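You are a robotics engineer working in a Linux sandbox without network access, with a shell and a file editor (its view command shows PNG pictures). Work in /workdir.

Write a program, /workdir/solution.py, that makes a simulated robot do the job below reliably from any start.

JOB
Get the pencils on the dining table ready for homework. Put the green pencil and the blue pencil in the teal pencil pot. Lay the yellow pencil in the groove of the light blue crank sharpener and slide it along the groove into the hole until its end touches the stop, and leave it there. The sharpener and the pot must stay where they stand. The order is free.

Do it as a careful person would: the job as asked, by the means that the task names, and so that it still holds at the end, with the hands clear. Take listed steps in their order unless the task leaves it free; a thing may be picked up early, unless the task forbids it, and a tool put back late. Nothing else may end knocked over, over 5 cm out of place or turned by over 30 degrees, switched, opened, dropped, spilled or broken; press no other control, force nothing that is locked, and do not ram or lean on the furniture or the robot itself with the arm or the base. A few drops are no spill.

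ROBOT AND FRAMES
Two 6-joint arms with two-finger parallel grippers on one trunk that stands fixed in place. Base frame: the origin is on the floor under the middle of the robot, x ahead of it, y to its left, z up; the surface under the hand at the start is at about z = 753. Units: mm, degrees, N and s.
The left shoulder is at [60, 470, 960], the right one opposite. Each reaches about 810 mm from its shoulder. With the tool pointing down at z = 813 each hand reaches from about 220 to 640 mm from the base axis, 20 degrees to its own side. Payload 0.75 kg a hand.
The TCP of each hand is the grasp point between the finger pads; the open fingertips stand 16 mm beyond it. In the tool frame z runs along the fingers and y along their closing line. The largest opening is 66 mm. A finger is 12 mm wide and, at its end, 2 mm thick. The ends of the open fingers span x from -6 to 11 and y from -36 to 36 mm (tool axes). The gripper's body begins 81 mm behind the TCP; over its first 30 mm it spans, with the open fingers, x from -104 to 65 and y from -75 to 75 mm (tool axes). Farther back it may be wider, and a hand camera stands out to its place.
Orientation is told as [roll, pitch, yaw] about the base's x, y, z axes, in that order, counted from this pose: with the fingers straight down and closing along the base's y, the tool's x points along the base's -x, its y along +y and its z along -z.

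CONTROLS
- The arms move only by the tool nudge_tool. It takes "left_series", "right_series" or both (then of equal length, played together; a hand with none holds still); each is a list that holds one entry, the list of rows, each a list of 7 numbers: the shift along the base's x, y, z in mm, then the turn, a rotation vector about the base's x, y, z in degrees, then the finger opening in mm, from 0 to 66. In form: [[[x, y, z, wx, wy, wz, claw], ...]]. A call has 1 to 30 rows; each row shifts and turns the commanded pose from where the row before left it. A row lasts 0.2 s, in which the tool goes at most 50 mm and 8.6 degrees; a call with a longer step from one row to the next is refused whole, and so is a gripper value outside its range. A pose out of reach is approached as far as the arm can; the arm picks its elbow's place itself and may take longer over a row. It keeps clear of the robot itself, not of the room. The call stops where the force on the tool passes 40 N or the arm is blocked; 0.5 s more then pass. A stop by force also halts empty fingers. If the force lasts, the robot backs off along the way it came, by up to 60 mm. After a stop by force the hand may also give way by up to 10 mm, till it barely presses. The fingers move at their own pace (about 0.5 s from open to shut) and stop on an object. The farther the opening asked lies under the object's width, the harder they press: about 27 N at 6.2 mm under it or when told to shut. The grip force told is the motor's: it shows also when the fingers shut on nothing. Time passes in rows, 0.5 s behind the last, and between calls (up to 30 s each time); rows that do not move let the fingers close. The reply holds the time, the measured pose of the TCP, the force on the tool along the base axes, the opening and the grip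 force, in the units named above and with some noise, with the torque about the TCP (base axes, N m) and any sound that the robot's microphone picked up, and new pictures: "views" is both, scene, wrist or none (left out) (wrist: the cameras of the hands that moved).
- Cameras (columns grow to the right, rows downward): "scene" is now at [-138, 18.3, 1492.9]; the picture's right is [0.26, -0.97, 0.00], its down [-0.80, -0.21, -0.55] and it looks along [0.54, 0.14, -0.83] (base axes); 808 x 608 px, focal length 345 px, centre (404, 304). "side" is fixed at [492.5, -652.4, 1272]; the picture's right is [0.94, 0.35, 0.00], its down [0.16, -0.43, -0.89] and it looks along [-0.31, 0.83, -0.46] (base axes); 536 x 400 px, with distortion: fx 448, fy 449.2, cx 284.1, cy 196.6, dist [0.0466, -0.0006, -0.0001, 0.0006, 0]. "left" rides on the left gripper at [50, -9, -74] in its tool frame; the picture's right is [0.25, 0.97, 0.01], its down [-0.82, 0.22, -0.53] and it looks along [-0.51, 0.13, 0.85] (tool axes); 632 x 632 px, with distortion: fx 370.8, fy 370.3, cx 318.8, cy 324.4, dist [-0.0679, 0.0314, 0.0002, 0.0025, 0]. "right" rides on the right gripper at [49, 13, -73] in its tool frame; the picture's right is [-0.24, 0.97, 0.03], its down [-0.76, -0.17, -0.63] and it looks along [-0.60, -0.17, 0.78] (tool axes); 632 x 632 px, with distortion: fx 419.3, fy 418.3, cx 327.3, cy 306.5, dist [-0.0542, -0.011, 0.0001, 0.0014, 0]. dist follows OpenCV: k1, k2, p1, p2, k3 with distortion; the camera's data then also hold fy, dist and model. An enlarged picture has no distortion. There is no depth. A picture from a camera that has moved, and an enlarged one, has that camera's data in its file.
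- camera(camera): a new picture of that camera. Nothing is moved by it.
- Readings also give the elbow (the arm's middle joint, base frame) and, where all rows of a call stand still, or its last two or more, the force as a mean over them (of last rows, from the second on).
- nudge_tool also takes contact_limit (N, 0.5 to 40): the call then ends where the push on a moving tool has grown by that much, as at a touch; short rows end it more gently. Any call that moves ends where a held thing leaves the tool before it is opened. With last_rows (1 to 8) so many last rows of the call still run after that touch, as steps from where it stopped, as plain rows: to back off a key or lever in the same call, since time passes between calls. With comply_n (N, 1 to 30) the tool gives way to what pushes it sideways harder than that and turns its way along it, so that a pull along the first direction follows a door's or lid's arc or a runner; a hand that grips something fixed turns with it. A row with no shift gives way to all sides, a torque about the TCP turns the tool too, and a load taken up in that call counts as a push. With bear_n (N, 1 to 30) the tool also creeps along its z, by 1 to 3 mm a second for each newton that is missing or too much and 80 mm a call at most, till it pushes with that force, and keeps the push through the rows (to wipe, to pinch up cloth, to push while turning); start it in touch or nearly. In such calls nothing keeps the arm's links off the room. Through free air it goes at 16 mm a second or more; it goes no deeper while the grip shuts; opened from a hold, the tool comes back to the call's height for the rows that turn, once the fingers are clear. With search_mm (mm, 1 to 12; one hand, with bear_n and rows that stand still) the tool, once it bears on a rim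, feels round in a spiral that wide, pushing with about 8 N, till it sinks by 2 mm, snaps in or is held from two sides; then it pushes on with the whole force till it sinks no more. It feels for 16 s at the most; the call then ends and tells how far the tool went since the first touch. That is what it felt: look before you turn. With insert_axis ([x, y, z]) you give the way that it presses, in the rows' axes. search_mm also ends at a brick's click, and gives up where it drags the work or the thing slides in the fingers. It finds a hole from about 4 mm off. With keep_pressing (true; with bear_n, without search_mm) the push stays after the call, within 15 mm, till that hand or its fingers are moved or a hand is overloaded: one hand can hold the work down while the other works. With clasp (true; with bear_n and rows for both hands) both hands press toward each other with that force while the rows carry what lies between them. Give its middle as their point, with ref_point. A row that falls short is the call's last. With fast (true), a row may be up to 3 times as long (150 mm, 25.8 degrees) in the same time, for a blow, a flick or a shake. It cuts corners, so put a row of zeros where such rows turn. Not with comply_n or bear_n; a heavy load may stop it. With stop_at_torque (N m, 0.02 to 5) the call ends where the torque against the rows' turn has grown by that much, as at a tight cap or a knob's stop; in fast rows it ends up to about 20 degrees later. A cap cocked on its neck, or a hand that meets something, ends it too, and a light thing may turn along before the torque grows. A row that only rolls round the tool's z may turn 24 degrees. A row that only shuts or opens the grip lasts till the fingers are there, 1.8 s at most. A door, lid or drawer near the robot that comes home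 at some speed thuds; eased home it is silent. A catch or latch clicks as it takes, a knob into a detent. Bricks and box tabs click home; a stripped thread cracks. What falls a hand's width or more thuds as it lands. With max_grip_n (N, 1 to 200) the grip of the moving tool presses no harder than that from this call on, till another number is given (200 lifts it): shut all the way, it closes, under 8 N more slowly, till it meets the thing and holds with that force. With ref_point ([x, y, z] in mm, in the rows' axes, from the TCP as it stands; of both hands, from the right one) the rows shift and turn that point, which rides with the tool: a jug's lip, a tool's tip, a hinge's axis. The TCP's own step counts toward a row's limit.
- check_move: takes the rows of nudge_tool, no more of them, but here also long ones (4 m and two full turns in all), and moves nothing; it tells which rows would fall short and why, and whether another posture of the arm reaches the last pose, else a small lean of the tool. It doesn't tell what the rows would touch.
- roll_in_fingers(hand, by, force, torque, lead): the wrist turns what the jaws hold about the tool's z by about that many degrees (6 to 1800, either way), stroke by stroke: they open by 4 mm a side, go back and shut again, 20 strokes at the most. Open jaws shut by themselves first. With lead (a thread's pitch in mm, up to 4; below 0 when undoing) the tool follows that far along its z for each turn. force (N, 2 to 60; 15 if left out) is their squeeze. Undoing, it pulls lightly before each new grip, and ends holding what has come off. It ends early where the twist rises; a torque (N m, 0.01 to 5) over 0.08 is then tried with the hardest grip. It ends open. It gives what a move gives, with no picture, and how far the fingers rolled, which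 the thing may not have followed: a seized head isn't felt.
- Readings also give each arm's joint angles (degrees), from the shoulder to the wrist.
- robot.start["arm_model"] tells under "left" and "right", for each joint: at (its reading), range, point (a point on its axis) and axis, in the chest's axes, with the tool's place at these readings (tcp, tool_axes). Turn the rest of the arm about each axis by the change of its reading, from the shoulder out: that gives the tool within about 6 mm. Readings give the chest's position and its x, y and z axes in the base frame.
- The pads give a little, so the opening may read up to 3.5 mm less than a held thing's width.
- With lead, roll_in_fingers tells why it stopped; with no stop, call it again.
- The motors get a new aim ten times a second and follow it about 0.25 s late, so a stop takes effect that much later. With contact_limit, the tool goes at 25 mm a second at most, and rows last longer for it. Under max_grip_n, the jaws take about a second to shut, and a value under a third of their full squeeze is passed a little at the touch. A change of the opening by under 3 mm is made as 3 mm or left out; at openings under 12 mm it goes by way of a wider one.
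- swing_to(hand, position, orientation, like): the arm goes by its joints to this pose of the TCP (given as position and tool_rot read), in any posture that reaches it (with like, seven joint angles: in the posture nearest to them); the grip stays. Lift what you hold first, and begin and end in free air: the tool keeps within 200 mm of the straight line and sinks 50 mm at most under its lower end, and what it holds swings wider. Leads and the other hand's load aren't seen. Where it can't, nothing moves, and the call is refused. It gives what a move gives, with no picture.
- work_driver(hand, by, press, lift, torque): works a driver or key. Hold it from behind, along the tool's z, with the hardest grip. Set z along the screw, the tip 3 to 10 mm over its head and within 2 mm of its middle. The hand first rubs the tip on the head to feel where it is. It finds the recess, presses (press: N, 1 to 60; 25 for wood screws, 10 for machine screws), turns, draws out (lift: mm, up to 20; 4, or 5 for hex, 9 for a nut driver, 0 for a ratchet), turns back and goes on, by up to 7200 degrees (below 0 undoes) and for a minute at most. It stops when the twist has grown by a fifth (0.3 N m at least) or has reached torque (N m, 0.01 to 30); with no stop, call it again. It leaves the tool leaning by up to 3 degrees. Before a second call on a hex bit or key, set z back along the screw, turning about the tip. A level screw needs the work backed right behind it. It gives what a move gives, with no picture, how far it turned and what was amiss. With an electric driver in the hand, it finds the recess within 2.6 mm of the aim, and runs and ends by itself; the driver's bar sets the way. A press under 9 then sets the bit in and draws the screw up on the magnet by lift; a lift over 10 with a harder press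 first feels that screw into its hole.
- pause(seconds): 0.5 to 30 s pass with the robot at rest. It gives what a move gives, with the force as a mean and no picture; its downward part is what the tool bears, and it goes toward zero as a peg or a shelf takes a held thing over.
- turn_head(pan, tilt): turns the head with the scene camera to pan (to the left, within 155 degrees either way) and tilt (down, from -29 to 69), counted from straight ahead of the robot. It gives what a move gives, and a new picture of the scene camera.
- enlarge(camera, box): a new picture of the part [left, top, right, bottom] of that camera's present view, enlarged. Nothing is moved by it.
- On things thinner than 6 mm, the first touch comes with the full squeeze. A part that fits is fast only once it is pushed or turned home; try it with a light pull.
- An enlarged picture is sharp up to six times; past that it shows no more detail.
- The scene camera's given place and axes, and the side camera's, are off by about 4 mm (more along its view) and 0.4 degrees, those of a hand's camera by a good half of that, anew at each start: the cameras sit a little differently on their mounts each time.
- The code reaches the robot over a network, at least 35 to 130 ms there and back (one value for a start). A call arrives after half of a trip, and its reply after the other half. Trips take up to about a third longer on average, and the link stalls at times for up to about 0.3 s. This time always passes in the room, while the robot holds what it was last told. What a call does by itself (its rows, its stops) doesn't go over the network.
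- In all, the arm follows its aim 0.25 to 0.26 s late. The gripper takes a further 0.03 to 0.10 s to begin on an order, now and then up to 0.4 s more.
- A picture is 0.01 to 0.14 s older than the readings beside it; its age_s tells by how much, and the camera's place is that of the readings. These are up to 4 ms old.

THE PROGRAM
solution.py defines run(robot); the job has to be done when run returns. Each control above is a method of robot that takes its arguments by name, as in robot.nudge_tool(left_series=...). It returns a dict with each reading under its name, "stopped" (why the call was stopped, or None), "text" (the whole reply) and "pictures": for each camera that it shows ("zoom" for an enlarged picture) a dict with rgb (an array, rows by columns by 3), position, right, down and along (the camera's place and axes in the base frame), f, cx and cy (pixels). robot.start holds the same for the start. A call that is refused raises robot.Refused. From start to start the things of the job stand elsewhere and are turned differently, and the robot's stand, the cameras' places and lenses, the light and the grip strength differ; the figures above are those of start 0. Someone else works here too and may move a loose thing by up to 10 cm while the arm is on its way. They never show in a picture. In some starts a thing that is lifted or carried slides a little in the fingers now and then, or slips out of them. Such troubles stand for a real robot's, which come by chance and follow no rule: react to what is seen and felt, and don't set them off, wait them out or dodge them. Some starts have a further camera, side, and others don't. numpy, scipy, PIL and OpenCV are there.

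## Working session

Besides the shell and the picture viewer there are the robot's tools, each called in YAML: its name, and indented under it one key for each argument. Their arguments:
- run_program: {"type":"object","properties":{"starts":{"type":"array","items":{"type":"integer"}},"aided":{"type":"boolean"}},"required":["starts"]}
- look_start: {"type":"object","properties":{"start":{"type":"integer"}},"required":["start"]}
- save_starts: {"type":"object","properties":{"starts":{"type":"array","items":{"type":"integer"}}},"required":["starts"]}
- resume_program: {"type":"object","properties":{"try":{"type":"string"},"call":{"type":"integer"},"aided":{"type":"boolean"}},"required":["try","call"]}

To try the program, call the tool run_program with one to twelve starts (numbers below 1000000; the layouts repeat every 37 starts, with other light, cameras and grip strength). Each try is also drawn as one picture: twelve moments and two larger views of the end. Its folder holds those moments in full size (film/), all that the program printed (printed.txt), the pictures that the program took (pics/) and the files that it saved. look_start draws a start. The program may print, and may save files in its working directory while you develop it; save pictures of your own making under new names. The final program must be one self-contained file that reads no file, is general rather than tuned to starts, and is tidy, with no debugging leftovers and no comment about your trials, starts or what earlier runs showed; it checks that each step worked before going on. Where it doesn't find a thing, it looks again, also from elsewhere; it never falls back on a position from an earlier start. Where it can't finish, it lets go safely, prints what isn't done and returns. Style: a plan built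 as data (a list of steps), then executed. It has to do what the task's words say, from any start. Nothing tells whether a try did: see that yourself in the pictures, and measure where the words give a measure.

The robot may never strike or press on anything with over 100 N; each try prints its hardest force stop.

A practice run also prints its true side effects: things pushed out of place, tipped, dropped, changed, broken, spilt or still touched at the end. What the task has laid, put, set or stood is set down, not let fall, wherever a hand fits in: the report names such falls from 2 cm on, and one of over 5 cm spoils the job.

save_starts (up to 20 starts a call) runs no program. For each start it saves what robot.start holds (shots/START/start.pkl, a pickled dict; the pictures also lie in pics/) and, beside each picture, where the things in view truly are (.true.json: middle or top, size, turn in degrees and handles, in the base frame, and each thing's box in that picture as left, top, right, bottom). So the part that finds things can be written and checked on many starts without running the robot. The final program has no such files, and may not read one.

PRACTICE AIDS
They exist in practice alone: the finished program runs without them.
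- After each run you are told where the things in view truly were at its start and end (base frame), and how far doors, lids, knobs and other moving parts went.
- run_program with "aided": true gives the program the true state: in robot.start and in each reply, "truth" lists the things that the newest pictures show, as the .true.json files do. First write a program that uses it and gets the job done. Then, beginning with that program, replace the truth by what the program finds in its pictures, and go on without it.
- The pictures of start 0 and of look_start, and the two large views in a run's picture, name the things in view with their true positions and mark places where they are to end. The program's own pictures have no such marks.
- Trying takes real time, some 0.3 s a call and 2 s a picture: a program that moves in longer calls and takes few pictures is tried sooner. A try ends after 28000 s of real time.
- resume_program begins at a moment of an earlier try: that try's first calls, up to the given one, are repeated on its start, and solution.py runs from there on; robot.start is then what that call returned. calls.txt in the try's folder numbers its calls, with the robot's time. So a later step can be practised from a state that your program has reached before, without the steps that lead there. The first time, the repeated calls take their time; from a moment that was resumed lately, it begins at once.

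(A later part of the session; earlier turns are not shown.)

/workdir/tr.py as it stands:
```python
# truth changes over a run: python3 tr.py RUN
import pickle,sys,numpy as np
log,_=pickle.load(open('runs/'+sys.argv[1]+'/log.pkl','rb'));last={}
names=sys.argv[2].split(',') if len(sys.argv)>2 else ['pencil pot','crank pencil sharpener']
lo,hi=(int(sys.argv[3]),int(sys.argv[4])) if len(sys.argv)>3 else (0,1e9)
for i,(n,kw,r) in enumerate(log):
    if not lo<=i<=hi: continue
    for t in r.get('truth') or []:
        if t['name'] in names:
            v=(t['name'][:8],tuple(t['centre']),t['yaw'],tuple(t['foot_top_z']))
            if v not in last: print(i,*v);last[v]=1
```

run_program:
  starts: [41,44,45,46,48,49,50,51]
  aided: true

```text
start 41: the program ran to its end; ended at 333 s after 208 calls; force stops 0; side effects: none; picture: runs/021_start41/film.png
truly, at the start (base frame, mm): coloured pencil middle [355.0, -188.0, 749.0], turned -151.0 degrees; pencil pot middle [434.0, -81.0, 793.0], turned -105.0 degrees; coloured pencil middle [298.0, 37.0, 749.0], turned 93.0 degrees; pencil middle [352.0, 6.0, 749.0], turned 88.0 degrees; sharpener bore top [413.0, 123.0, 796.0], turned -87.0 degrees; crank pencil sharpener middle [434.0, 124.0, 796.0], turned -87.0 degrees; sharpener crank middle [540.0, 130.0, 786.0], turned to -0.0 degrees (shut 0.0, open 360.0)
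truly, at the end (base frame, mm): coloured pencil middle [427.0, -73.0, 809.0], turned 141.0 degrees; pencil pot middle [434.0, -81.0, 793.0], turned -105.0 degrees; coloured pencil middle [419.0, -79.0, 810.0], turned 136.0 degrees; pencil middle [411.0, 122.0, 799.0], turned 3.0 degrees; sharpener bore top [413.0, 123.0, 796.0], turned -87.0 degrees
truly, parts that move: sharpener crank turns from 0 (shut) to 360 (open) degrees: -0 at the start, -0 to -0 on the way, 0 at the end
put the blue pencil in the pot
  test drop of blue at 31/40
put the green pencil in the pot
  test drop of green at 33/34
put the blue pencil in the pot
lay the yellow pencil in the groove
  test drop of yellow at 11/26
lay the yellow pencil in the groove
slide the yellow pencil to the stop
All done.

start 44: the program ran to its end; ended at 508 s after 339 calls; force stops 0; side effects: crayon was dropped, not set down; blunt pencil was dropped, not set down; picture: runs/021_start44/film.png
truly, at the start (base frame, mm): coloured pencil middle [451.0, -170.0, 746.0], turned 74.0 degrees; pencil pot middle [542.0, -9.0, 790.0], turned -88.0 degrees; coloured pencil middle [365.0, -101.0, 746.0], turned 115.0 degrees; pencil middle [460.0, 65.0, 746.0], turned 108.0 degrees; sharpener bore top [485.0, 188.0, 792.0], turned -93.0 degrees; crank pencil sharpener middle [506.0, 187.0, 792.0], turned -93.0 degrees; sharpener crank middle [612.0, 182.0, 783.0], turned to -0.0 degrees (shut 0.0, open 360.0)
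truly, at the end (base frame, mm): coloured pencil middle [553.0, 35.0, 803.0], turned -106.0 degrees; pencil pot middle [539.0, -17.0, 790.0], turned -86.0 degrees; coloured pencil middle [555.0, -20.0, 809.0], turned -15.0 degrees; pencil middle [525.0, 168.0, 796.0], turned 14.0 degrees; sharpener bore top [527.0, 169.0, 792.0], turned -76.0 degrees
truly, parts that move: sharpener crank turns from 0 (shut) to 360 (open) degrees: -0 at the start, -0 to -0 on the way, 0 at the end
put the blue pencil in the pot
  the blue pencil is not where it was
put the green pencil in the pot
  test drop of green at 27/47
put the green pencil in the pot
lay the yellow pencil in the groove
  test drop of yellow at 11/28
put the blue pencil in the pot
  test drop of blue at 16/36
put the blue pencil in the pot
lay the yellow pencil in the groove
slide the yellow pencil to the stop
  the yellow pencil is not in line with the hole
lay the yellow pencil in the groove
slide the yellow pencil to the stop
put the green pencil in the pot
  no hand can get at the green pencil
put the green pencil in the pot
  no hand can get at the green pencil
put the green pencil in the pot
  no hand can get at the green pencil
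put the green pencil in the pot
  no hand can get at the green pencil
put the green pencil in the pot
  no hand can get at the green pencil
put the green pencil in the pot
  no hand can get at the green pencil
Not done: put the green pencil in the pot

start 45: the program ran to its end; ended at 405 s after 260 calls; force stops 0; side effects: none; picture: runs/021_start45/film.png
truly, at the start (base frame, mm): coloured pencil middle [345.0, -167.0, 748.0], turned 50.0 degrees; pencil pot middle [472.0, -85.0, 792.0], turned -104.0 degrees; coloured pencil middle [297.0, 2.0, 748.0], turned -93.0 degrees; pencil middle [399.0, -15.0, 748.0], turned -125.0 degrees; sharpener bore top [434.0, 126.0, 795.0], turned -106.0 degrees; crank pencil sharpener middle [455.0, 120.0, 795.0], turned -106.0 degrees; sharpener crank middle [557.0, 91.0, 785.0], turned to -0.0 degrees (shut 0.0, open 360.0)
truly, at the end (base frame, mm): coloured pencil middle [476.0, -68.0, 811.0], turned 69.0 degrees; pencil pot middle [473.0, -85.0, 792.0], turned -104.0 degrees; coloured pencil middle [487.0, -92.0, 810.0], turned 5.0 degrees; pencil middle [433.0, 126.0, 798.0], turned -15.0 degrees; sharpener bore top [435.0, 125.0, 795.0], turned -106.0 degrees
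truly, parts that move: sharpener crank turns from 0 (shut) to 360 (open) degrees: -0 at the start, -0 to -0 on the way, 0 at the end
put the blue pencil in the pot
  test drop of blue at 20/28
put the green pencil in the pot
  test drop of green at 23/31
put the green pencil in the pot
put the blue pencil in the pot
lay the yellow pencil in the groove
  the fingers missed the yellow pencil
lay the yellow pencil in the groove
  test drop of yellow at 23/52
lay the yellow pencil in the groove
slide the yellow pencil to the stop
All done.

start 46: the program ran to its end; ended at 262 s after 166 calls; force stops 0; side effects: none; picture: runs/021_start46/film.png
truly, at the start (base frame, mm): coloured pencil middle [357.0, -93.0, 757.0], turned -93.0 degrees; pencil pot middle [506.0, -14.0, 801.0], turned -170.0 degrees; coloured pencil middle [421.0, -52.0, 757.0], turned -68.0 degrees; pencil middle [465.0, 90.0, 757.0], turned 38.0 degrees; sharpener bore top [475.0, 215.0, 804.0], turned -101.0 degrees; crank pencil sharpener middle [496.0, 211.0, 804.0], turned -101.0 degrees; sharpener crank middle [600.0, 191.0, 794.0], turned to -0.0 degrees (shut 0.0, open 360.0)
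truly, at the end (base frame, mm): coloured pencil middle [522.0, -15.0, 819.0], turned 27.0 degrees; pencil pot middle [507.0, -14.0, 801.0], turned -169.0 degrees; coloured pencil middle [511.0, 0.0, 818.0], turned 45.0 degrees; pencil middle [474.0, 214.0, 807.0], turned -11.0 degrees; sharpener bore top [476.0, 215.0, 804.0], turned -101.0 degrees
truly, parts that move: sharpener crank turns from 0 (shut) to 360 (open) degrees: -0 at the start, -0 to -0 on the way, 0 at the end
put the green pencil in the pot
  test drop of green at 18/30
put the blue pencil in the pot
  test drop of blue at 27/30
put the green pencil in the pot
lay the yellow pencil in the groove
  test drop of yellow at 16/17
slide the yellow pencil to the stop
All done.

start 48: the program ran to its end; ended at 443 s after 261 calls; force stops 0; side effects: none; picture: runs/021_start48/film.png
truly, at the start (base frame, mm): coloured pencil middle [457.0, -33.0, 754.0], turned 172.0 degrees; pencil pot middle [471.0, 82.0, 798.0], turned 74.0 degrees; coloured pencil middle [315.0, -51.0, 754.0], turned 104.0 degrees; pencil middle [403.0, 141.0, 754.0], turned 175.0 degrees; sharpener bore top [436.0, 219.0, 800.0], turned -85.0 degrees; crank pencil sharpener middle [458.0, 221.0, 800.0], turned -85.0 degrees; sharpener crank middle [563.0, 231.0, 791.0], turned to -0.0 degrees (shut 0.0, open 360.0)
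truly, at the end (base frame, mm): coloured pencil middle [481.0, 85.0, 815.0], turned 5.0 degrees; pencil pot middle [471.0, 83.0, 798.0], turned 74.0 degrees; coloured pencil middle [467.0, 65.0, 817.0], turned 74.0 degrees; pencil middle [436.0, 220.0, 804.0], turned 5.0 degrees; sharpener bore top [438.0, 219.0, 800.0], turned -85.0 degrees; crank pencil sharpener middle [460.0, 221.0, 800.0], turned -85.0 degrees
truly, parts that move: sharpener crank turns from 0 (shut) to 360 (open) degrees: -0 at the start, -0 to -0 on the way, -0 at the end
put the green pencil in the pot
  the green pencil is not where it was
put the blue pencil in the pot
  test drop of blue at 30/30
put the blue pencil in the pot
lay the yellow pencil in the groove
  test drop of yellow at 28/58
lay the yellow pencil in the groove
slide the yellow pencil to the stop
put the green pencil in the pot
  test drop of green at 6/6
put the green pencil in the pot
All done.

start 49: the program ran to its end; ended at 539 s after 308 calls; force stops 0; side effects: blunt pencil was dropped, not set down; picture: runs/021_start49/film.png
truly, at the start (base frame, mm): coloured pencil middle [332.0, -191.0, 752.0], turned -64.0 degrees; pencil pot middle [365.0, -71.0, 796.0], turned 96.0 degrees; coloured pencil middle [279.0, 12.0, 752.0], turned -35.0 degrees; pencil middle [390.0, -11.0, 752.0], turned -11.0 degrees; sharpener bore top [430.0, 103.0, 798.0], turned -80.0 degrees; crank pencil sharpener middle [451.0, 107.0, 798.0], turned -80.0 degrees; sharpener crank middle [555.0, 125.0, 788.0], turned to -0.0 degrees (shut 0.0, open 360.0)
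truly, at the end (base frame, mm): coloured pencil middle [354.0, -65.0, 811.0], turned -53.0 degrees; pencil pot middle [365.0, -71.0, 796.0], turned 95.0 degrees; coloured pencil middle [363.0, -55.0, 814.0], turned 90.0 degrees; pencil middle [428.0, 103.0, 802.0], turned 10.0 degrees; sharpener bore top [431.0, 103.0, 798.0], turned -80.0 degrees
truly, parts that move: sharpener crank turns from 0 (shut) to 360 (open) degrees: -0 at the start, -0 to -0 on the way, 0 at the end
put the blue pencil in the pot
  test drop of blue at 23/44
put the green pencil in the pot
  the right camera does not show the green pencil
lay the yellow pencil in the groove
  test drop of yellow at 9/14
put the blue pencil in the pot
lay the yellow pencil in the groove
slide the yellow pencil to the stop
  the yellow pencil is not in line with the hole
lay the yellow pencil in the groove
slide the yellow pencil to the stop
put the green pencil in the pot
  test drop of green at 24/24
All done.

start 50: the program ran to its end; ended at 381 s after 204 calls; force stops 0; side effects: blunt pencil was dropped, not set down; picture: runs/021_start50/film.png
truly, at the start (base frame, mm): coloured pencil middle [443.0, -116.0, 748.0], turned -36.0 degrees; pencil pot middle [474.0, -13.0, 792.0], turned -119.0 degrees; coloured pencil middle [345.0, -52.0, 748.0], turned -177.0 degrees; pencil middle [452.0, 114.0, 748.0], turned -32.0 degrees; sharpener bore top [452.0, 209.0, 794.0], turned -89.0 degrees; crank pencil sharpener middle [474.0, 209.0, 794.0], turned -89.0 degrees; sharpener crank middle [579.0, 210.0, 785.0], turned to -0.0 degrees (shut 0.0, open 360.0)
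truly, at the end (base frame, mm): coloured pencil middle [479.0, -27.0, 809.0], turned 87.0 degrees; pencil pot middle [474.0, -13.0, 792.0], turned -119.0 degrees; coloured pencil middle [489.0, -5.0, 810.0], turned 168.0 degrees; pencil middle [429.0, 188.0, 756.0], turned 0.0 degrees; sharpener bore top [452.0, 209.0, 794.0], turned -89.0 degrees; crank pencil sharpener middle [474.0, 209.0, 794.0], turned -89.0 degrees
truly, parts that move: sharpener crank turns from 0 (shut) to 360 (open) degrees: -0 at the start, -0 to -0 on the way, -0 at the end
put the blue pencil in the pot
  test drop of blue at 23/44
put the green pencil in the pot
  the green pencil is not where it was
put the green pencil in the pot
  test drop of green at 34/34
lay the yellow pencil in the groove
  test drop of yellow at 9/14
put the blue pencil in the pot
lay the yellow pencil in the groove
  no hand can get at the yellow pencil
lay the yellow pencil in the groove
  no hand can get at the yellow pencil
lay the yellow pencil in the groove
  no hand can get at the yellow pencil
lay the yellow pencil in the groove
  no hand can get at the yellow pencil
lay the yellow pencil in the groove
  no hand can get at the yellow pencil
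lay the yellow pencil in the groove
  no hand can get at the yellow pencil
lay the yellow pencil in the groove
  no hand can get at the yellow pencil
Not done: lay the yellow pencil in the groove; slide the yellow pencil to the stop

start 51: the program ran to its end; ended at 967 s after 469 calls; force stops 0; side effects: crayon on the floor; picture: runs/021_start51/film.png
truly, at the start (base frame, mm): coloured pencil middle [432.0, -37.0, 751.0], turned -3.0 degrees; pencil pot middle [486.0, -158.0, 795.0], turned -15.0 degrees; coloured pencil middle [349.0, -8.0, 751.0], turned 5.0 degrees; pencil middle [370.0, 65.0, 751.0], turned 7.0 degrees; sharpener bore top [454.0, 138.0, 797.0], turned -97.0 degrees; crank pencil sharpener middle [476.0, 135.0, 797.0], turned -97.0 degrees; sharpener crank middle [580.0, 122.0, 788.0], turned to -0.0 degrees (shut 0.0, open 360.0)
truly, at the end (base frame, mm): 
truly, parts that move: sharpener crank turns from 0 (shut) to 360 (open) degrees: -0 at the start, -0 to -0 on the way, -0 at the end
put the green pencil in the pot
  test drop of green at 34/45
put the blue pencil in the pot
  test drop of blue at 40/50
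lay the yellow pencil in the groove
  the yellow pencil is not where it was
lay the yellow pencil in the groove
  test drop of yellow at 15/18
slide the yellow pencil to the stop
put the blue pencil in the pot
  no hand can get at the blue pencil
put the blue pencil in the pot
  no hand can get at the blue pencil
put the blue pencil in the pot
  no hand can get at the blue pencil
put the blue pencil in the pot
  no hand can get at the blue pencil
put the blue pencil in the pot
  no hand can get at the blue pencil
put the blue pencil in the pot
  no hand can get at the blue pencil
put the blue pencil in the pot
  no hand can get at the blue pencil
Not done: put the green pencil in the pot; put the blue pencil in the pot
```

```bash
cd /workdir && ls && wc -l src/* && python3 tr.py 021_start44 | head -60 && grep "TROUBLE\|put_down\|pick_up" runs/021_start44/trace.txt
```

```text
build.sh
core.py
dev
e1.py
e2.py
e3.py
e4.py
e5.py
e6.py
e7.py
ed.py
kin.py
mc.py
mont.py
my
off.py
pics
plot.py
probe_lib.py
runs
rv.py
shots
solution.py
src
start0
summ.py
t1.py
t10.py
t11.py
t12.py
t13.py
t14.py
t15.py
t16.py
t17.py
t18.py
t19.py
t2.py
t20.py
t21.py
t22.py
t23.py
t24.py
t25.py
t26.py
t27.py
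t28.py
t3.py
t30.py
t31.py
t32.py
t33.py
t34.py
t35.py
t36.py
t37.py
t38.py
t4.py
t5.py
t6.py
t7.py
t8.py
t9.py
tc.sh
tr.py
vis0.py
  122 src/a_geometry.py
  157 src/b_arm.py
  209 src/c_shapes.py
  294 src/d_vision.py
  344 src/e_world.py
  225 src/f_planner.py
  336 src/g_worker.py
   57 src/h_plan.py
 1744 total
0 pencil p (542.0, -9.0, 790.0) -88.0 (742.0, 838.0)
0 crank pe (506.0, 187.0, 792.0) -93.0 (742.0, 842.0)
80 pencil p (541.0, -11.0, 790.0) -87.0 (742.0, 838.0)
81 pencil p (539.0, -17.0, 790.0) -85.0 (742.0, 838.0)
82 pencil p (539.0, -17.0, 790.0) -86.0 (742.0, 838.0)
198 crank pe (546.0, 172.0, 792.0) -76.0 (742.0, 842.0)
212 crank pe (545.0, 173.0, 792.0) -76.0 (742.0, 842.0)
297 crank pe (546.0, 173.0, 792.0) -76.0 (742.0, 842.0)
305 crank pe (548.0, 174.0, 792.0) -76.0 (742.0, 842.0)
12 pick_up blue right point [23. -0.  0. 12.] o20 c0.4
14 TROUBLE the blue pencil is not where it was
26 pick_up green right tail [12. -0.  0. 12.] o20 c1.8
39 put_down green pot
43 TROUBLE test drop of green at 27/47
59 pick_up green right point [23. -0.  0. 12.] o20 c0.5
71 put_down green pot
94 pick_up yellow left tail [ 12.  -0.   0. -15.] o20 c4.1
106 put_down yellow sharpener
110 TROUBLE test drop of yellow at 11/28
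122 pick_up blue right tail [12. -0.  0. 12.] o20 c1.5
134 put_down blue pot
138 TROUBLE test drop of blue at 16/36
151 pick_up blue left point [23. -0.  0. 12.] o20 c1.1
163 put_down blue pot
186 pick_up yellow left tail [ 12. -20.   0.   5.] o20 c7.2
201 put_down yellow sharpener
229 TROUBLE the yellow pencil is not in line with the hole
240 pick_up yellow left tail [12. -0.  0. 15.] o20 c3.1
252 put_down yellow sharpener
```

```bash
cd /workdir && cat src/a_* src/b_* src/c_*
```

```text
"""Stand the green and blue pencils in the pot and slide the yellow one into the sharpener.

Every picture is matched against models of the things and of the fingers.  One filter turns
these matches into the places of the things and the errors of the arms and cameras.  Grasps
and paths are chosen against that estimate.  The job itself is the list in build_plan().
Units are mm and degrees.
"""
import functools
import itertools
from collections import namedtuple

import cv2
import numpy as np
from scipy.optimize import least_squares
from scipy.spatial.transform import Rotation

SIDES = ("left", "right")
AHEAD, LEFT, UP = np.eye(3)
FINGERS_DOWN = np.diag([-1.0, 1.0, -1.0])
WIDE_OPEN, LET_GO, SHUT = 66.0, 20.0, 0.0


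class Trouble(Exception):
    """An action did not have the result that it should have."""


# ---------------------------------------------------------------------------- geometry

def norm(v):
    return np.linalg.norm(v, axis=-1)


def unit(v):
    return v / np.maximum(norm(v), 1e-12)[..., None]


def dot(a, b):
    return (a * b).sum(-1)


def rot(vector):
    return Rotation.from_rotvec(np.array(vector, float), degrees=True).as_matrix()


def turned(axis, angles):
    return rot(np.multiply.outer(angles, axis))


def rotvec(matrix):
    return Rotation.from_matrix(matrix).as_rotvec(degrees=True)


def heading(yaw):
    """Level unit vectors at the given angles."""
    yaw = np.radians(yaw)
    return np.stack([np.cos(yaw), np.sin(yaw), np.zeros_like(yaw)], -1)


def yaw_of(v):
    return np.degrees(np.arctan2(v[..., 1], v[..., 0]))


def grid(*values):
    """All combinations of the given values, one flat array for each argument."""
    return [g.ravel().astype(float) for g in np.meshgrid(*values, indexing="ij")]


def subdivided(knots, parts):
    return np.vstack([np.linspace(a, b, parts, endpoint=False) for a, b in zip(knots, knots[1:])] + [knots[-1]])


def box_corners(low, high):
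    return np.array(list(itertools.product(*zip(low, high))))


def box_distance(points, low, high):
    out = np.maximum(np.subtract(low, points), np.subtract(points, high))
    return norm(np.maximum(out, 0)) + np.minimum(out.max(-1), 0)


def segment_distance(points, a, b):
    share = np.clip(dot(points - a, b - a) / dot(b - a, b - a), 0, 1)
    return norm(points - a - share[..., None] * (b - a))


class Pose:
    """A place p and axes R (as columns); both may be stacks of many."""

    def __init__(self, p=(0, 0, 0), R=np.eye(3)):
        self.p, self.R = np.asarray(p, float), np.asarray(R, float)

    def __matmul__(self, other):
        return Pose(self.p + (self.R @ other.p[..., None])[..., 0], self.R @ other.R)

    def __getitem__(self, index):
        return Pose(self.p[index], self.R[index])

    def inverse(self):
        return Pose(-self.p @ self.R, self.R.T)

    def out(self, points):
        """Points of this frame, told in its parent frame."""
        points = np.asarray(points, float)
        if points.ndim == 1:
            return self.p + self.R @ points
        return self.p[..., None, :] + points @ np.swapaxes(self.R, -1, -2)

    def into(self, points):
        return (points - self.p) @ self.R

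    def shifted(self, shift):
        return Pose(self.p + shift, self.R)

    def nudged(self, twist):
        """Shifted along and turned about its own axes."""
        return self @ Pose(twist[:3], rot(twist[3:6]))


def pose_along(point, direction):
    """The frame at a point whose x is the direction and whose y is level."""
    across = heading(yaw_of(direction) + 90)
    return Pose(point, np.stack([direction, across, np.cross(direction, across)], -1))
# ---------------------------------------------------------------------------- arms

class Kinematics:
    """A waist, a shoulder, an elbow and a ball wrist, taken from the robot's arm model."""

    def __init__(self, model, chest):
        real = [i for i, axis in enumerate(model["axis"]) if any(axis)]
        self.limits = np.array(model["range"])[real]
        self.at = np.array(model["at"])[real]
        self.points = np.array(model["point"])[real] + chest
        self.axes = unit(np.array(model["axis"])[real])
        self.tool = Pose(np.add(model["tcp"], chest), rot(rotvec(np.transpose(model["tool_axes"]))))
        for joint in (5, 4, 3):
            straighten = self._motion(joint, -self.at[joint])
            self.tool, self.at[joint] = straighten @ self.tool, 0
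            self.points[joint:] = straighten.out(self.points[joint:])
            self.axes[joint:] = self.axes[joint:] @ straighten.R.T
        self.shoulder, elbow, wrist = self.points[[1, 2, 4]]
        self.upper, self.fore = norm(elbow - self.shoulder), norm(wrist - elbow)
        self.wrist_in_tool = self.tool.into(wrist)
        self.zero = self.at[:3] - self._arm_angles(wrist, 1.0)

    def _motion(self, joint, angle):
        turn = turned(self.axes[joint], angle)
        return Pose(self.points[joint] - turn @ self.points[joint], turn)

    def _arm_angles(self, wrist, least_bend):
        """Waist, shoulder and elbow bend; a wrist out of reach is drawn in at its height."""
        a, b, v = self.upper, self.fore, wrist - self.shoulder
        longest = np.sqrt(a * a + b * b + 2 * a * b * np.cos(np.radians(least_bend)))
        span = np.clip(norm(v), 50, longest)
        rise = np.arcsin(np.clip(v[..., 2] / span, -1, 1))
        rise = rise + np.arccos((a * a + span ** 2 - b * b) / (2 * a * span))
        bend = np.arccos((span ** 2 - a * a - b * b) / (2 * a * b))
        return np.stack([yaw_of(v) * np.sign(self.axes[0, 2]), -np.degrees(rise), np.degrees(bend)], -1)

    def pose(self, q):
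        pose = self.tool
        for joint in reversed(range(6)):
            pose = self._motion(joint, q[..., joint] - self.at[joint]) @ pose
        return pose

    def joints(self, pose, least_bend=24.0):
        arm = self.zero + self._arm_angles(pose.out(self.wrist_in_tool), least_bend)
        rest = pose.R @ self.tool.R.T
        for i in range(3):
            rest = turned(self.axes[i], self.at[i] - arm[..., i]) @ rest
        roll, pitch = self.axes[3], self.axes[4]
        basis = np.stack([roll, pitch, np.cross(roll, pitch)], -1)
        m = basis.T @ rest @ basis
        wrist = [np.arctan2(m[..., 1, 0], -m[..., 2, 0]), np.arccos(np.clip(m[..., 0, 0], -1, 1)),
                 np.arctan2(m[..., 0, 1], m[..., 0, 2]) * np.sign(roll @ self.axes[5])]
        return np.concatenate([arm, np.degrees(np.stack(wrist, -1))], -1)

    def strain(self, q):
        """Cost of a working posture: endless near a joint limit, full stretch or a straight wrist."""
        spare = np.minimum(q - self.limits[:, 0], self.limits[:, 1] - q).min(-1)
        margins = np.stack([(spare - 7) / 12, (q[..., 2] - self.zero[2] - 33) / 22,
                            (q[..., 4] - 20) / 20, (115 - np.abs(q[..., 3])) / 40])
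        return np.where(margins.min(0) < 0, np.inf, 3 * (np.maximum(1 - margins, 0) ** 2).sum(0))


class Arm:
    """Drives one arm by its readings.

    Friction lets each joint rest anywhere in a band round its command, so the command leads each
    joint by that band's edge.  The shoulder needs more lead to lift the farther the arm reaches.
    """

    LEAD_FORTH = np.array([0.15, -0.2, 0.05, 0.05, 0.05, 0.1])
    LEAD_BACK = np.array([-0.15, 0, -0.65, -0.2, -0.3, -0.1])
    LEAD_BACK_PER_MM = np.array([0, -1 / 180, 0, 0, 0, 0])
    NO_MOVE = np.array([0.1, 0.3, 0.3, 0.3, 0.3, 0.3])

    def __init__(self, robot, side):
        self.robot, self.side = robot, side
        self.kin = Kinematics(robot.start["arm_model"][side], np.array(robot.start["chest position"]))
        self._read(robot.start)
        self.aim, self.opening = self.reading, min(self.width, WIDE_OPEN)

    def _read(self, reply):
        turn = Rotation.from_euler("xyz", reply[self.side + "_tool_rot"], degrees=True)
        self.reading = Pose(reply[self.side + "_position"], turn.as_matrix() @ FINGERS_DOWN)
        self.q = self.kin.joints(self.reading, 1.0)
        self.width = reply[self.side + "_width"]

    def _check(self, reply):
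        self._read(reply)
        if reply["stopped"]:
            self.aim = self.reading
            raise Trouble(f"the {self.side} arm was stopped: {reply['stopped']}")
        return reply

    def _lead(self):
        return self.kin.joints(self.aim, 1.0) - self.q

    def _band(self, q):
        reach = norm((self.kin.pose(q).out(self.kin.wrist_in_tool) - self.kin.shoulder)[:2])
        return self.LEAD_BACK + self.LEAD_BACK_PER_MM * reach, self.LEAD_FORTH

    def _send(self, poses, rest, **options):
        """Take the commanded pose through the poses, a row for each, and then hold it for some rows."""
        steps = []
        for a, b in zip([self.aim, *poses], poses):
            step = np.r_[b.p - a.p, rotvec(b.R @ a.R.T)]
            parts = int(max(norm(step[:3]) / 48, norm(step[3:]) / 8)) + 1
            steps += [step / parts] * parts
        rows = [np.r_[step, self.opening].round(4).tolist() for step in steps + [np.zeros(6)] * rest]
        for first in range(0, len(rows), 30):
            part = rows[first:first + 30]
            reply = self._check(self.robot.nudge_tool(**{self.side + "_series": [part]}, **options))
            for row in part:
                self.aim = Pose(self.aim.p + row[:3], rot(row[3:6]) @ self.aim.R)
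        return reply

    def swing_to(self, pose):
        """Go to a pose in free air, which also makes the commanded pose known."""
        turn = Rotation.from_matrix(pose.R @ FINGERS_DOWN).as_euler("xyz", degrees=True)
        posture = np.insert(self.kin.joints(pose), 2, 0)
        self._check(self.robot.swing_to(hand=self.side, position=pose.p.tolist(), orientation=turn.tolist(),
                                        like=posture.tolist()))
        self.aim = pose

    def follow(self, waypoints, step):
        """Go through joint waypoints at up to step mm a row, easing in and out."""
        fine = subdivided([self.q, *waypoints], 8)
        poses = self.kin.pose(fine)
        turns = norm(rotvec(poses.R[1:] @ np.swapaxes(poses.R[:-1], 1, 2)))
        rows = np.maximum(norm(np.diff(poses.p, axis=0)) / step, turns / min(6.0, step / 2))
        rows = np.r_[0, np.cumsum(rows + 1e-6)]
        count = int(np.ceil(rows[-1])) + 2
        speed = np.minimum(np.minimum(np.arange(1, count + 1), np.arange(count, 0, -1)), 3)
        passed, way, lead, commands = self.q, np.zeros(6), self._lead(), []
        for row in np.cumsum(speed) / speed.sum() * rows[-1]:
            q, soon = np.array([np.interp([row, row + 1], rows, joint) for joint in fine.T]).T
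            moves = np.abs(soon - passed) > self.NO_MOVE
            way, passed = np.where(moves, np.sign(soon - passed), way), np.where(moves, soon, passed)
            commands.append(self.kin.pose(q + np.select([way < 0, way > 0], self._band(q), lead)))
        self._send(commands, rest=1)

    def inch(self, q):
        """A short, slow move.  A joint that turns round first takes up most of its band."""
        (back, forth), lead = self._band(q), self._lead()
        spare = 0.1 * (forth - back)
        lead = np.where(q > self.q, np.maximum(lead, forth - spare), np.minimum(lead, back + 2 * spare))
        count = int(norm(self.kin.pose(q).p - self.reading.p) / 3) + 2
        self._send([self.kin.pose(between + lead) for between in np.linspace(self.q, q, count)], rest=1)

    def holds_pencil(self):
        return 2.5 < self.width < 9

    def set_fingers(self, opening):
        self.opening = opening
        self._send([], rest=5)

    def picture(self):
        return Picture(self._send([], rest=1, views="wrist")["pictures"][self.side])
# ---------------------------------------------------------------------------- colours and shapes

def brightness(rgb):
    return np.maximum(np.maximum(rgb[..., 0], rgb[..., 1]), rgb[..., 2])


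def coolness(rgb):
    """Above zero for the pot and the sharpener, below for the wooden table."""
    return (np.minimum(rgb[..., 1], rgb[..., 2]) - rgb[..., 0]) / (brightness(rgb) + 20)


def is_robot(rgb):
    """Dark grey, or tinged by the table that it mirrors."""
    light = brightness(rgb)
    return (light < 125) & (np.ptp(rgb, axis=-1) < np.minimum(0.45 * light + 4, 40)) & (coolness(rgb) < 0.13)


def greenness(rgb):
    return (rgb[..., 1] - np.maximum(rgb[..., 0], rgb[..., 2])) / (brightness(rgb) + 15)


def blueness(rgb):
    return (rgb[..., 2] - np.maximum(rgb[..., 0], rgb[..., 1])) / (brightness(rgb) + 15)


def yellowness(rgb):
    red, green, blue = rgb[..., 0], rgb[..., 1], rgb[..., 2]
    share = (np.minimum(red, green) - np.abs(red - green) / 2 - blue) / (brightness(rgb) + 15)
    return np.minimum(1.5 * share - 0.13, 0.65)


# Points on a shape's visible edges: the edge's direction, its outer side, and whether more of
# the same shape lies behind it.
Outline = namedtuple("Outline", "points along outward inner")


class Solid:
    """A blue-green thing that stands on the table."""

    @staticmethod
    def edge_strength(inside, outside, slope, inner, on_robot):
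        within, beyond = coolness(inside), coolness(outside)
        on_table = (within > np.clip(beyond + 0.2, -0.15, -0.03)) & (beyond < -0.1) & ~on_robot
        on_itself = (within > -0.03) & (beyond > -0.03) & ~on_robot
        change = unit(outside - inside)
        return np.where(inner[:, None], on_itself * np.abs(slope.mean(-1)), on_table * dot(slope, change))


class Sharpener(Solid):
    """Origin under the middle of the base plate, x along the groove toward the hole."""

    MOUTH, FACE, STOP = -82.5, 12.8, 27.8
    FLOOR, RAIL, HALF_GROOVE = 50.0, 59.2, 7.15
    BOXES = [((MOUTH, -40, 2.5), (82.5, 40, 7.35), 1.55),          # low corner, high corner, rounding
             ((MOUTH, HALF_GROOVE, FLOOR), (FACE, 11.85, RAIL), 0),
             ((MOUTH, -11.85, FLOOR), (FACE, -HALF_GROOVE, RAIL), 0),
             ((FACE, -35.85, 7.35), (32.5, 35.85, 100), 0),
             ((32.5, -35.85, 7.35), (82.4, 35.85, 100), 3.2)]
    PEDESTAL = ((MOUTH, -11.85, 7.35), (FACE, 11.85, FLOOR), 0)
    CRANK = ((82, -45, 15), (145, 45, 110), 0)
    MIDDLE = np.array([10.0, 0, 45])
    YAWS = np.arange(0, 360, 10.0)
    FREE = np.array([1, 1, 0, 0, 0, 1])
    TOLERANCE = 0.15

    def __init__(self):
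        self.parts = [*self.BOXES, self.PEDESTAL]
        self.hulls = [box_corners(low, high) for low, high, _ in self.parts]
        edges = []
        for index, (low, high, rounding) in enumerate(self.BOXES):
            middle, half = np.add(low, high) / 2, np.subtract(high, low) / 2 - rounding
            for axis, first, second in itertools.product(range(3), (-1, 1), (-1, 1)):
                along, a, b = np.roll(np.eye(3), -axis, 0) * [[1], [first], [second]]
                if half[axis] > 2 and (index == 0 or (a + b)[2] >= 0):
                    edges += [(middle + half * (a + b + share * along), along, a, b, rounding)
                              for share in np.linspace(-1, 1, int(half[axis] / 1.5) + 3)[1:-1]]
        self.edges = [np.array(column) for column in zip(*edges)]

    def _entry(self, eye, points):
        """How far beyond each point the line of sight first meets the sharpener."""
        ray, entry = unit(points - eye) + 1e-12, np.full(len(points), np.inf)
        for low, high, rounding in self.parts:
            inset = 0.3 * rounding + 0.05
            a, b = (np.add(low, inset) - eye) / ray, (np.subtract(high, inset) - eye) / ray
            near, far = np.minimum(a, b).max(1), np.maximum(a, b).min(1)
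            entry = np.where(near < far, np.minimum(entry, near), entry)
        return entry - norm(points - eye)

    def outline(self, eye):
        points, along, a, b, rounding = self.edges
        sight = eye - points
        faces = (dot(sight, a) > rounding).astype(int) + (dot(sight, b) > rounding)
        outward = unit(np.cross(sight, along))
        outward *= np.where(dot(outward, a + b) < 0, -1, 1)[:, None]
        points = points + rounding[:, None] * outward
        keep = ((faces == 1) | ((faces == 2) & (rounding == 0))) & (self._entry(eye, points) > -1)
        keep &= (self._entry(eye, points + 0.7 * outward) > -5) & (self._entry(eye, points - 0.7 * outward) > -7)
        inner = np.isfinite(self._entry(eye, points + 1.5 * outward))
        return Outline(points[keep], along[keep], outward[keep], inner[keep])

    def distance(self, points):
        return np.min([box_distance(points, low, high) for low, high, _ in [*self.parts, self.CRANK]], 0)


class Pot(Solid):
    """A tapered cup; origin under its middle."""

    HEIGHT, RIM, FOOT, WALL, FLOOR = 95.0, 36.7, 27.7, 2.4, 4.0
    MIDDLE = np.array([0, 0, 50.0])
    YAWS = [0.0]
    FREE = np.array([1, 1, 0, 0, 0, 0])
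    TOLERANCE = 0.5

    def __init__(self):
        self.around = heading(np.arange(0, 360, 5.0))
        self.hulls = [np.vstack([self._wall(self.around, 0), self._wall(self.around, self.HEIGHT)])]

    def radius(self, height):
        return self.FOOT + (self.RIM - self.FOOT) * np.clip(height / self.HEIGHT, 0, 1)

    def _wall(self, direction, height):
        return self.radius(height) * direction + height * UP

    def outline(self, eye):
        apex_to_eye = self.FOOT + (self.RIM - self.FOOT) * eye[2] / self.HEIGHT
        front = self.around @ eye > apex_to_eye
        back, near = self.around[~front], self.around[front]
        pieces = [(self._wall(back, self.HEIGHT), np.cross(UP, back), back, False),
                  (self._wall(near, 0), np.cross(UP, near), near - UP, False),
                  (self._wall(near, self.HEIGHT) - self.WALL * near, np.cross(UP, near), -near, True)]
        if front.any():
            heights = np.linspace(8, self.HEIGHT - 8, 18)[:, None]
            for side in (-1, 1):
                out = heading(yaw_of(eye) + side * np.degrees(np.arccos(apex_to_eye / norm(eye[:2]))))
                up = unit(self._wall(out, self.HEIGHT) - self._wall(out, 0))
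                pieces.append((self._wall(out, heights), up + 0 * heights, out + 0 * heights, False))
        return Outline(*(np.vstack([piece[i] for piece in pieces]) for i in range(3)),
                       np.concatenate([np.full(len(piece[0]), piece[3]) for piece in pieces]))

    def distance(self, points):
        """From the wall, on either side of it."""
        aside = np.abs(norm(points[..., :2]) - self.radius(points[..., 2]) + self.WALL / 2)
        return np.hypot(aside, np.maximum(points[..., 2] - self.HEIGHT, 0)) - self.WALL / 2


class Pencil:
    """Origin in the middle of the flat tail, x toward the point.  Each end's frame faces the other end."""

    RADIUS, LIES_AT = 3.9, 3.45
    FREE = np.array([1, 1, 0.002, 0, 0.002, 1])

    def __init__(self, paint, painted, length):
        self.paint, self.painted, self.length = paint, painted, length
        self.MIDDLE = AHEAD * length / 2
        self.ends = {"tail": Pose(), "point": Pose(AHEAD * length, rot(UP * 180))}

    def axis(self, count=2):
        return np.linspace([0, 0, 0], [self.length, 0, 0], count)

    def distance(self, points):
        return segment_distance(points, *self.axis()) - self.RADIUS


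class Fingers:
    """The hand in its tool frame, at one opening."""

    TIP, FRONT, BACK = 17.5, 8.2, -1.6
    END = np.array([(FRONT + BACK) / 2, 0, TIP])
    TOLERANCE = 0.15
    EDGES = [((14.84, 16.7, -15), (8.22, 1.69, 18.51), (1, 1, 1), 12),      # from, to, outer side, points
             ((8.22, 0.39, 18.51), (-1.61, 0.12, 17.85), (0, -1, 0), 6),
             ((-1.61, 0.12, 17.85), (-13.4, 3.36, -15), (0, -1, 0), 12)]
    SECTIONS = [(TIP, BACK, FRONT, 1.5), (9, -5, 10, 6), (-2, -9, 12, 11), (-15, -14, 15, 17),
                (-30, -20, 22, 24), (-45, -27, 30, 28), (-66, -27, 27, 28)]  # z, x from, x to, thickness
    BODY = [((-30, -76, -105), (30, 76, -79)), ((-108, -27, -135), (-55, 27, -80)),
            ((38, -28, -88), (68, 28, -62)), ((-35, -40, -230), (35, 40, -110))]
    CORNERS = np.vstack([box_corners(*box) for box in [((-24, -36, -66), (26, 36, -30)), *BODY]])

    def __init__(self, opening):
        self.half = LEFT * opening / 2
        finger = self.half + [(x, y, z) for z, back, front, thick in subdivided(self.SECTIONS, 2)
                              for x in np.linspace(back, front, int((front - back) / 12) + 2) for y in (0, thick)]
        self.hulls = [finger, finger * [1, -1, 1]]

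    def outline(self, eye):
        rows = [((point + self.half) * mirror, unit(np.subtract(b, a)) * mirror, np.multiply(out, mirror), False)
                for mirror in ([1, -1, 1], [1, 1, 1]) for a, b, out, count in self.EDGES
                for point in np.linspace(a, b, count + 2)[1:-1]]
        return Outline(*(np.array(column) for column in zip(*rows)))

    @staticmethod
    def edge_strength(inside, outside, slope, inner, on_robot):
        return ((brightness(inside) < 100) & (brightness(outside) > brightness(inside) + 40)) * slope.mean(-1)

    def points(self):
        """Points all over the hand, for keeping it clear of things."""
        parts = list(self.hulls)
        for low, high in self.BODY:
            block = np.stack(grid(*(np.linspace(a, b, int((b - a) / 26) + 2) for a, b in zip(low, high))), -1)
            parts.append(block[box_distance(block, low, high) > -1])
        return np.vstack(parts)


POT, SHARPENER = Pot(), Sharpener()
PENCILS = {"green": Pencil(greenness, 114.2, 130.0), "blue": Pencil(blueness, 114.2, 130.0),
           "yellow": Pencil(yellowness, 95.0, 104.0)}
SOLIDS = {"sharpener": SHARPENER, "pot": POT}
SHAPES = {**SOLIDS, **PENCILS}
TITLES = {name: name + " pencil" * (name in PENCILS) for name in SHAPES}
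```

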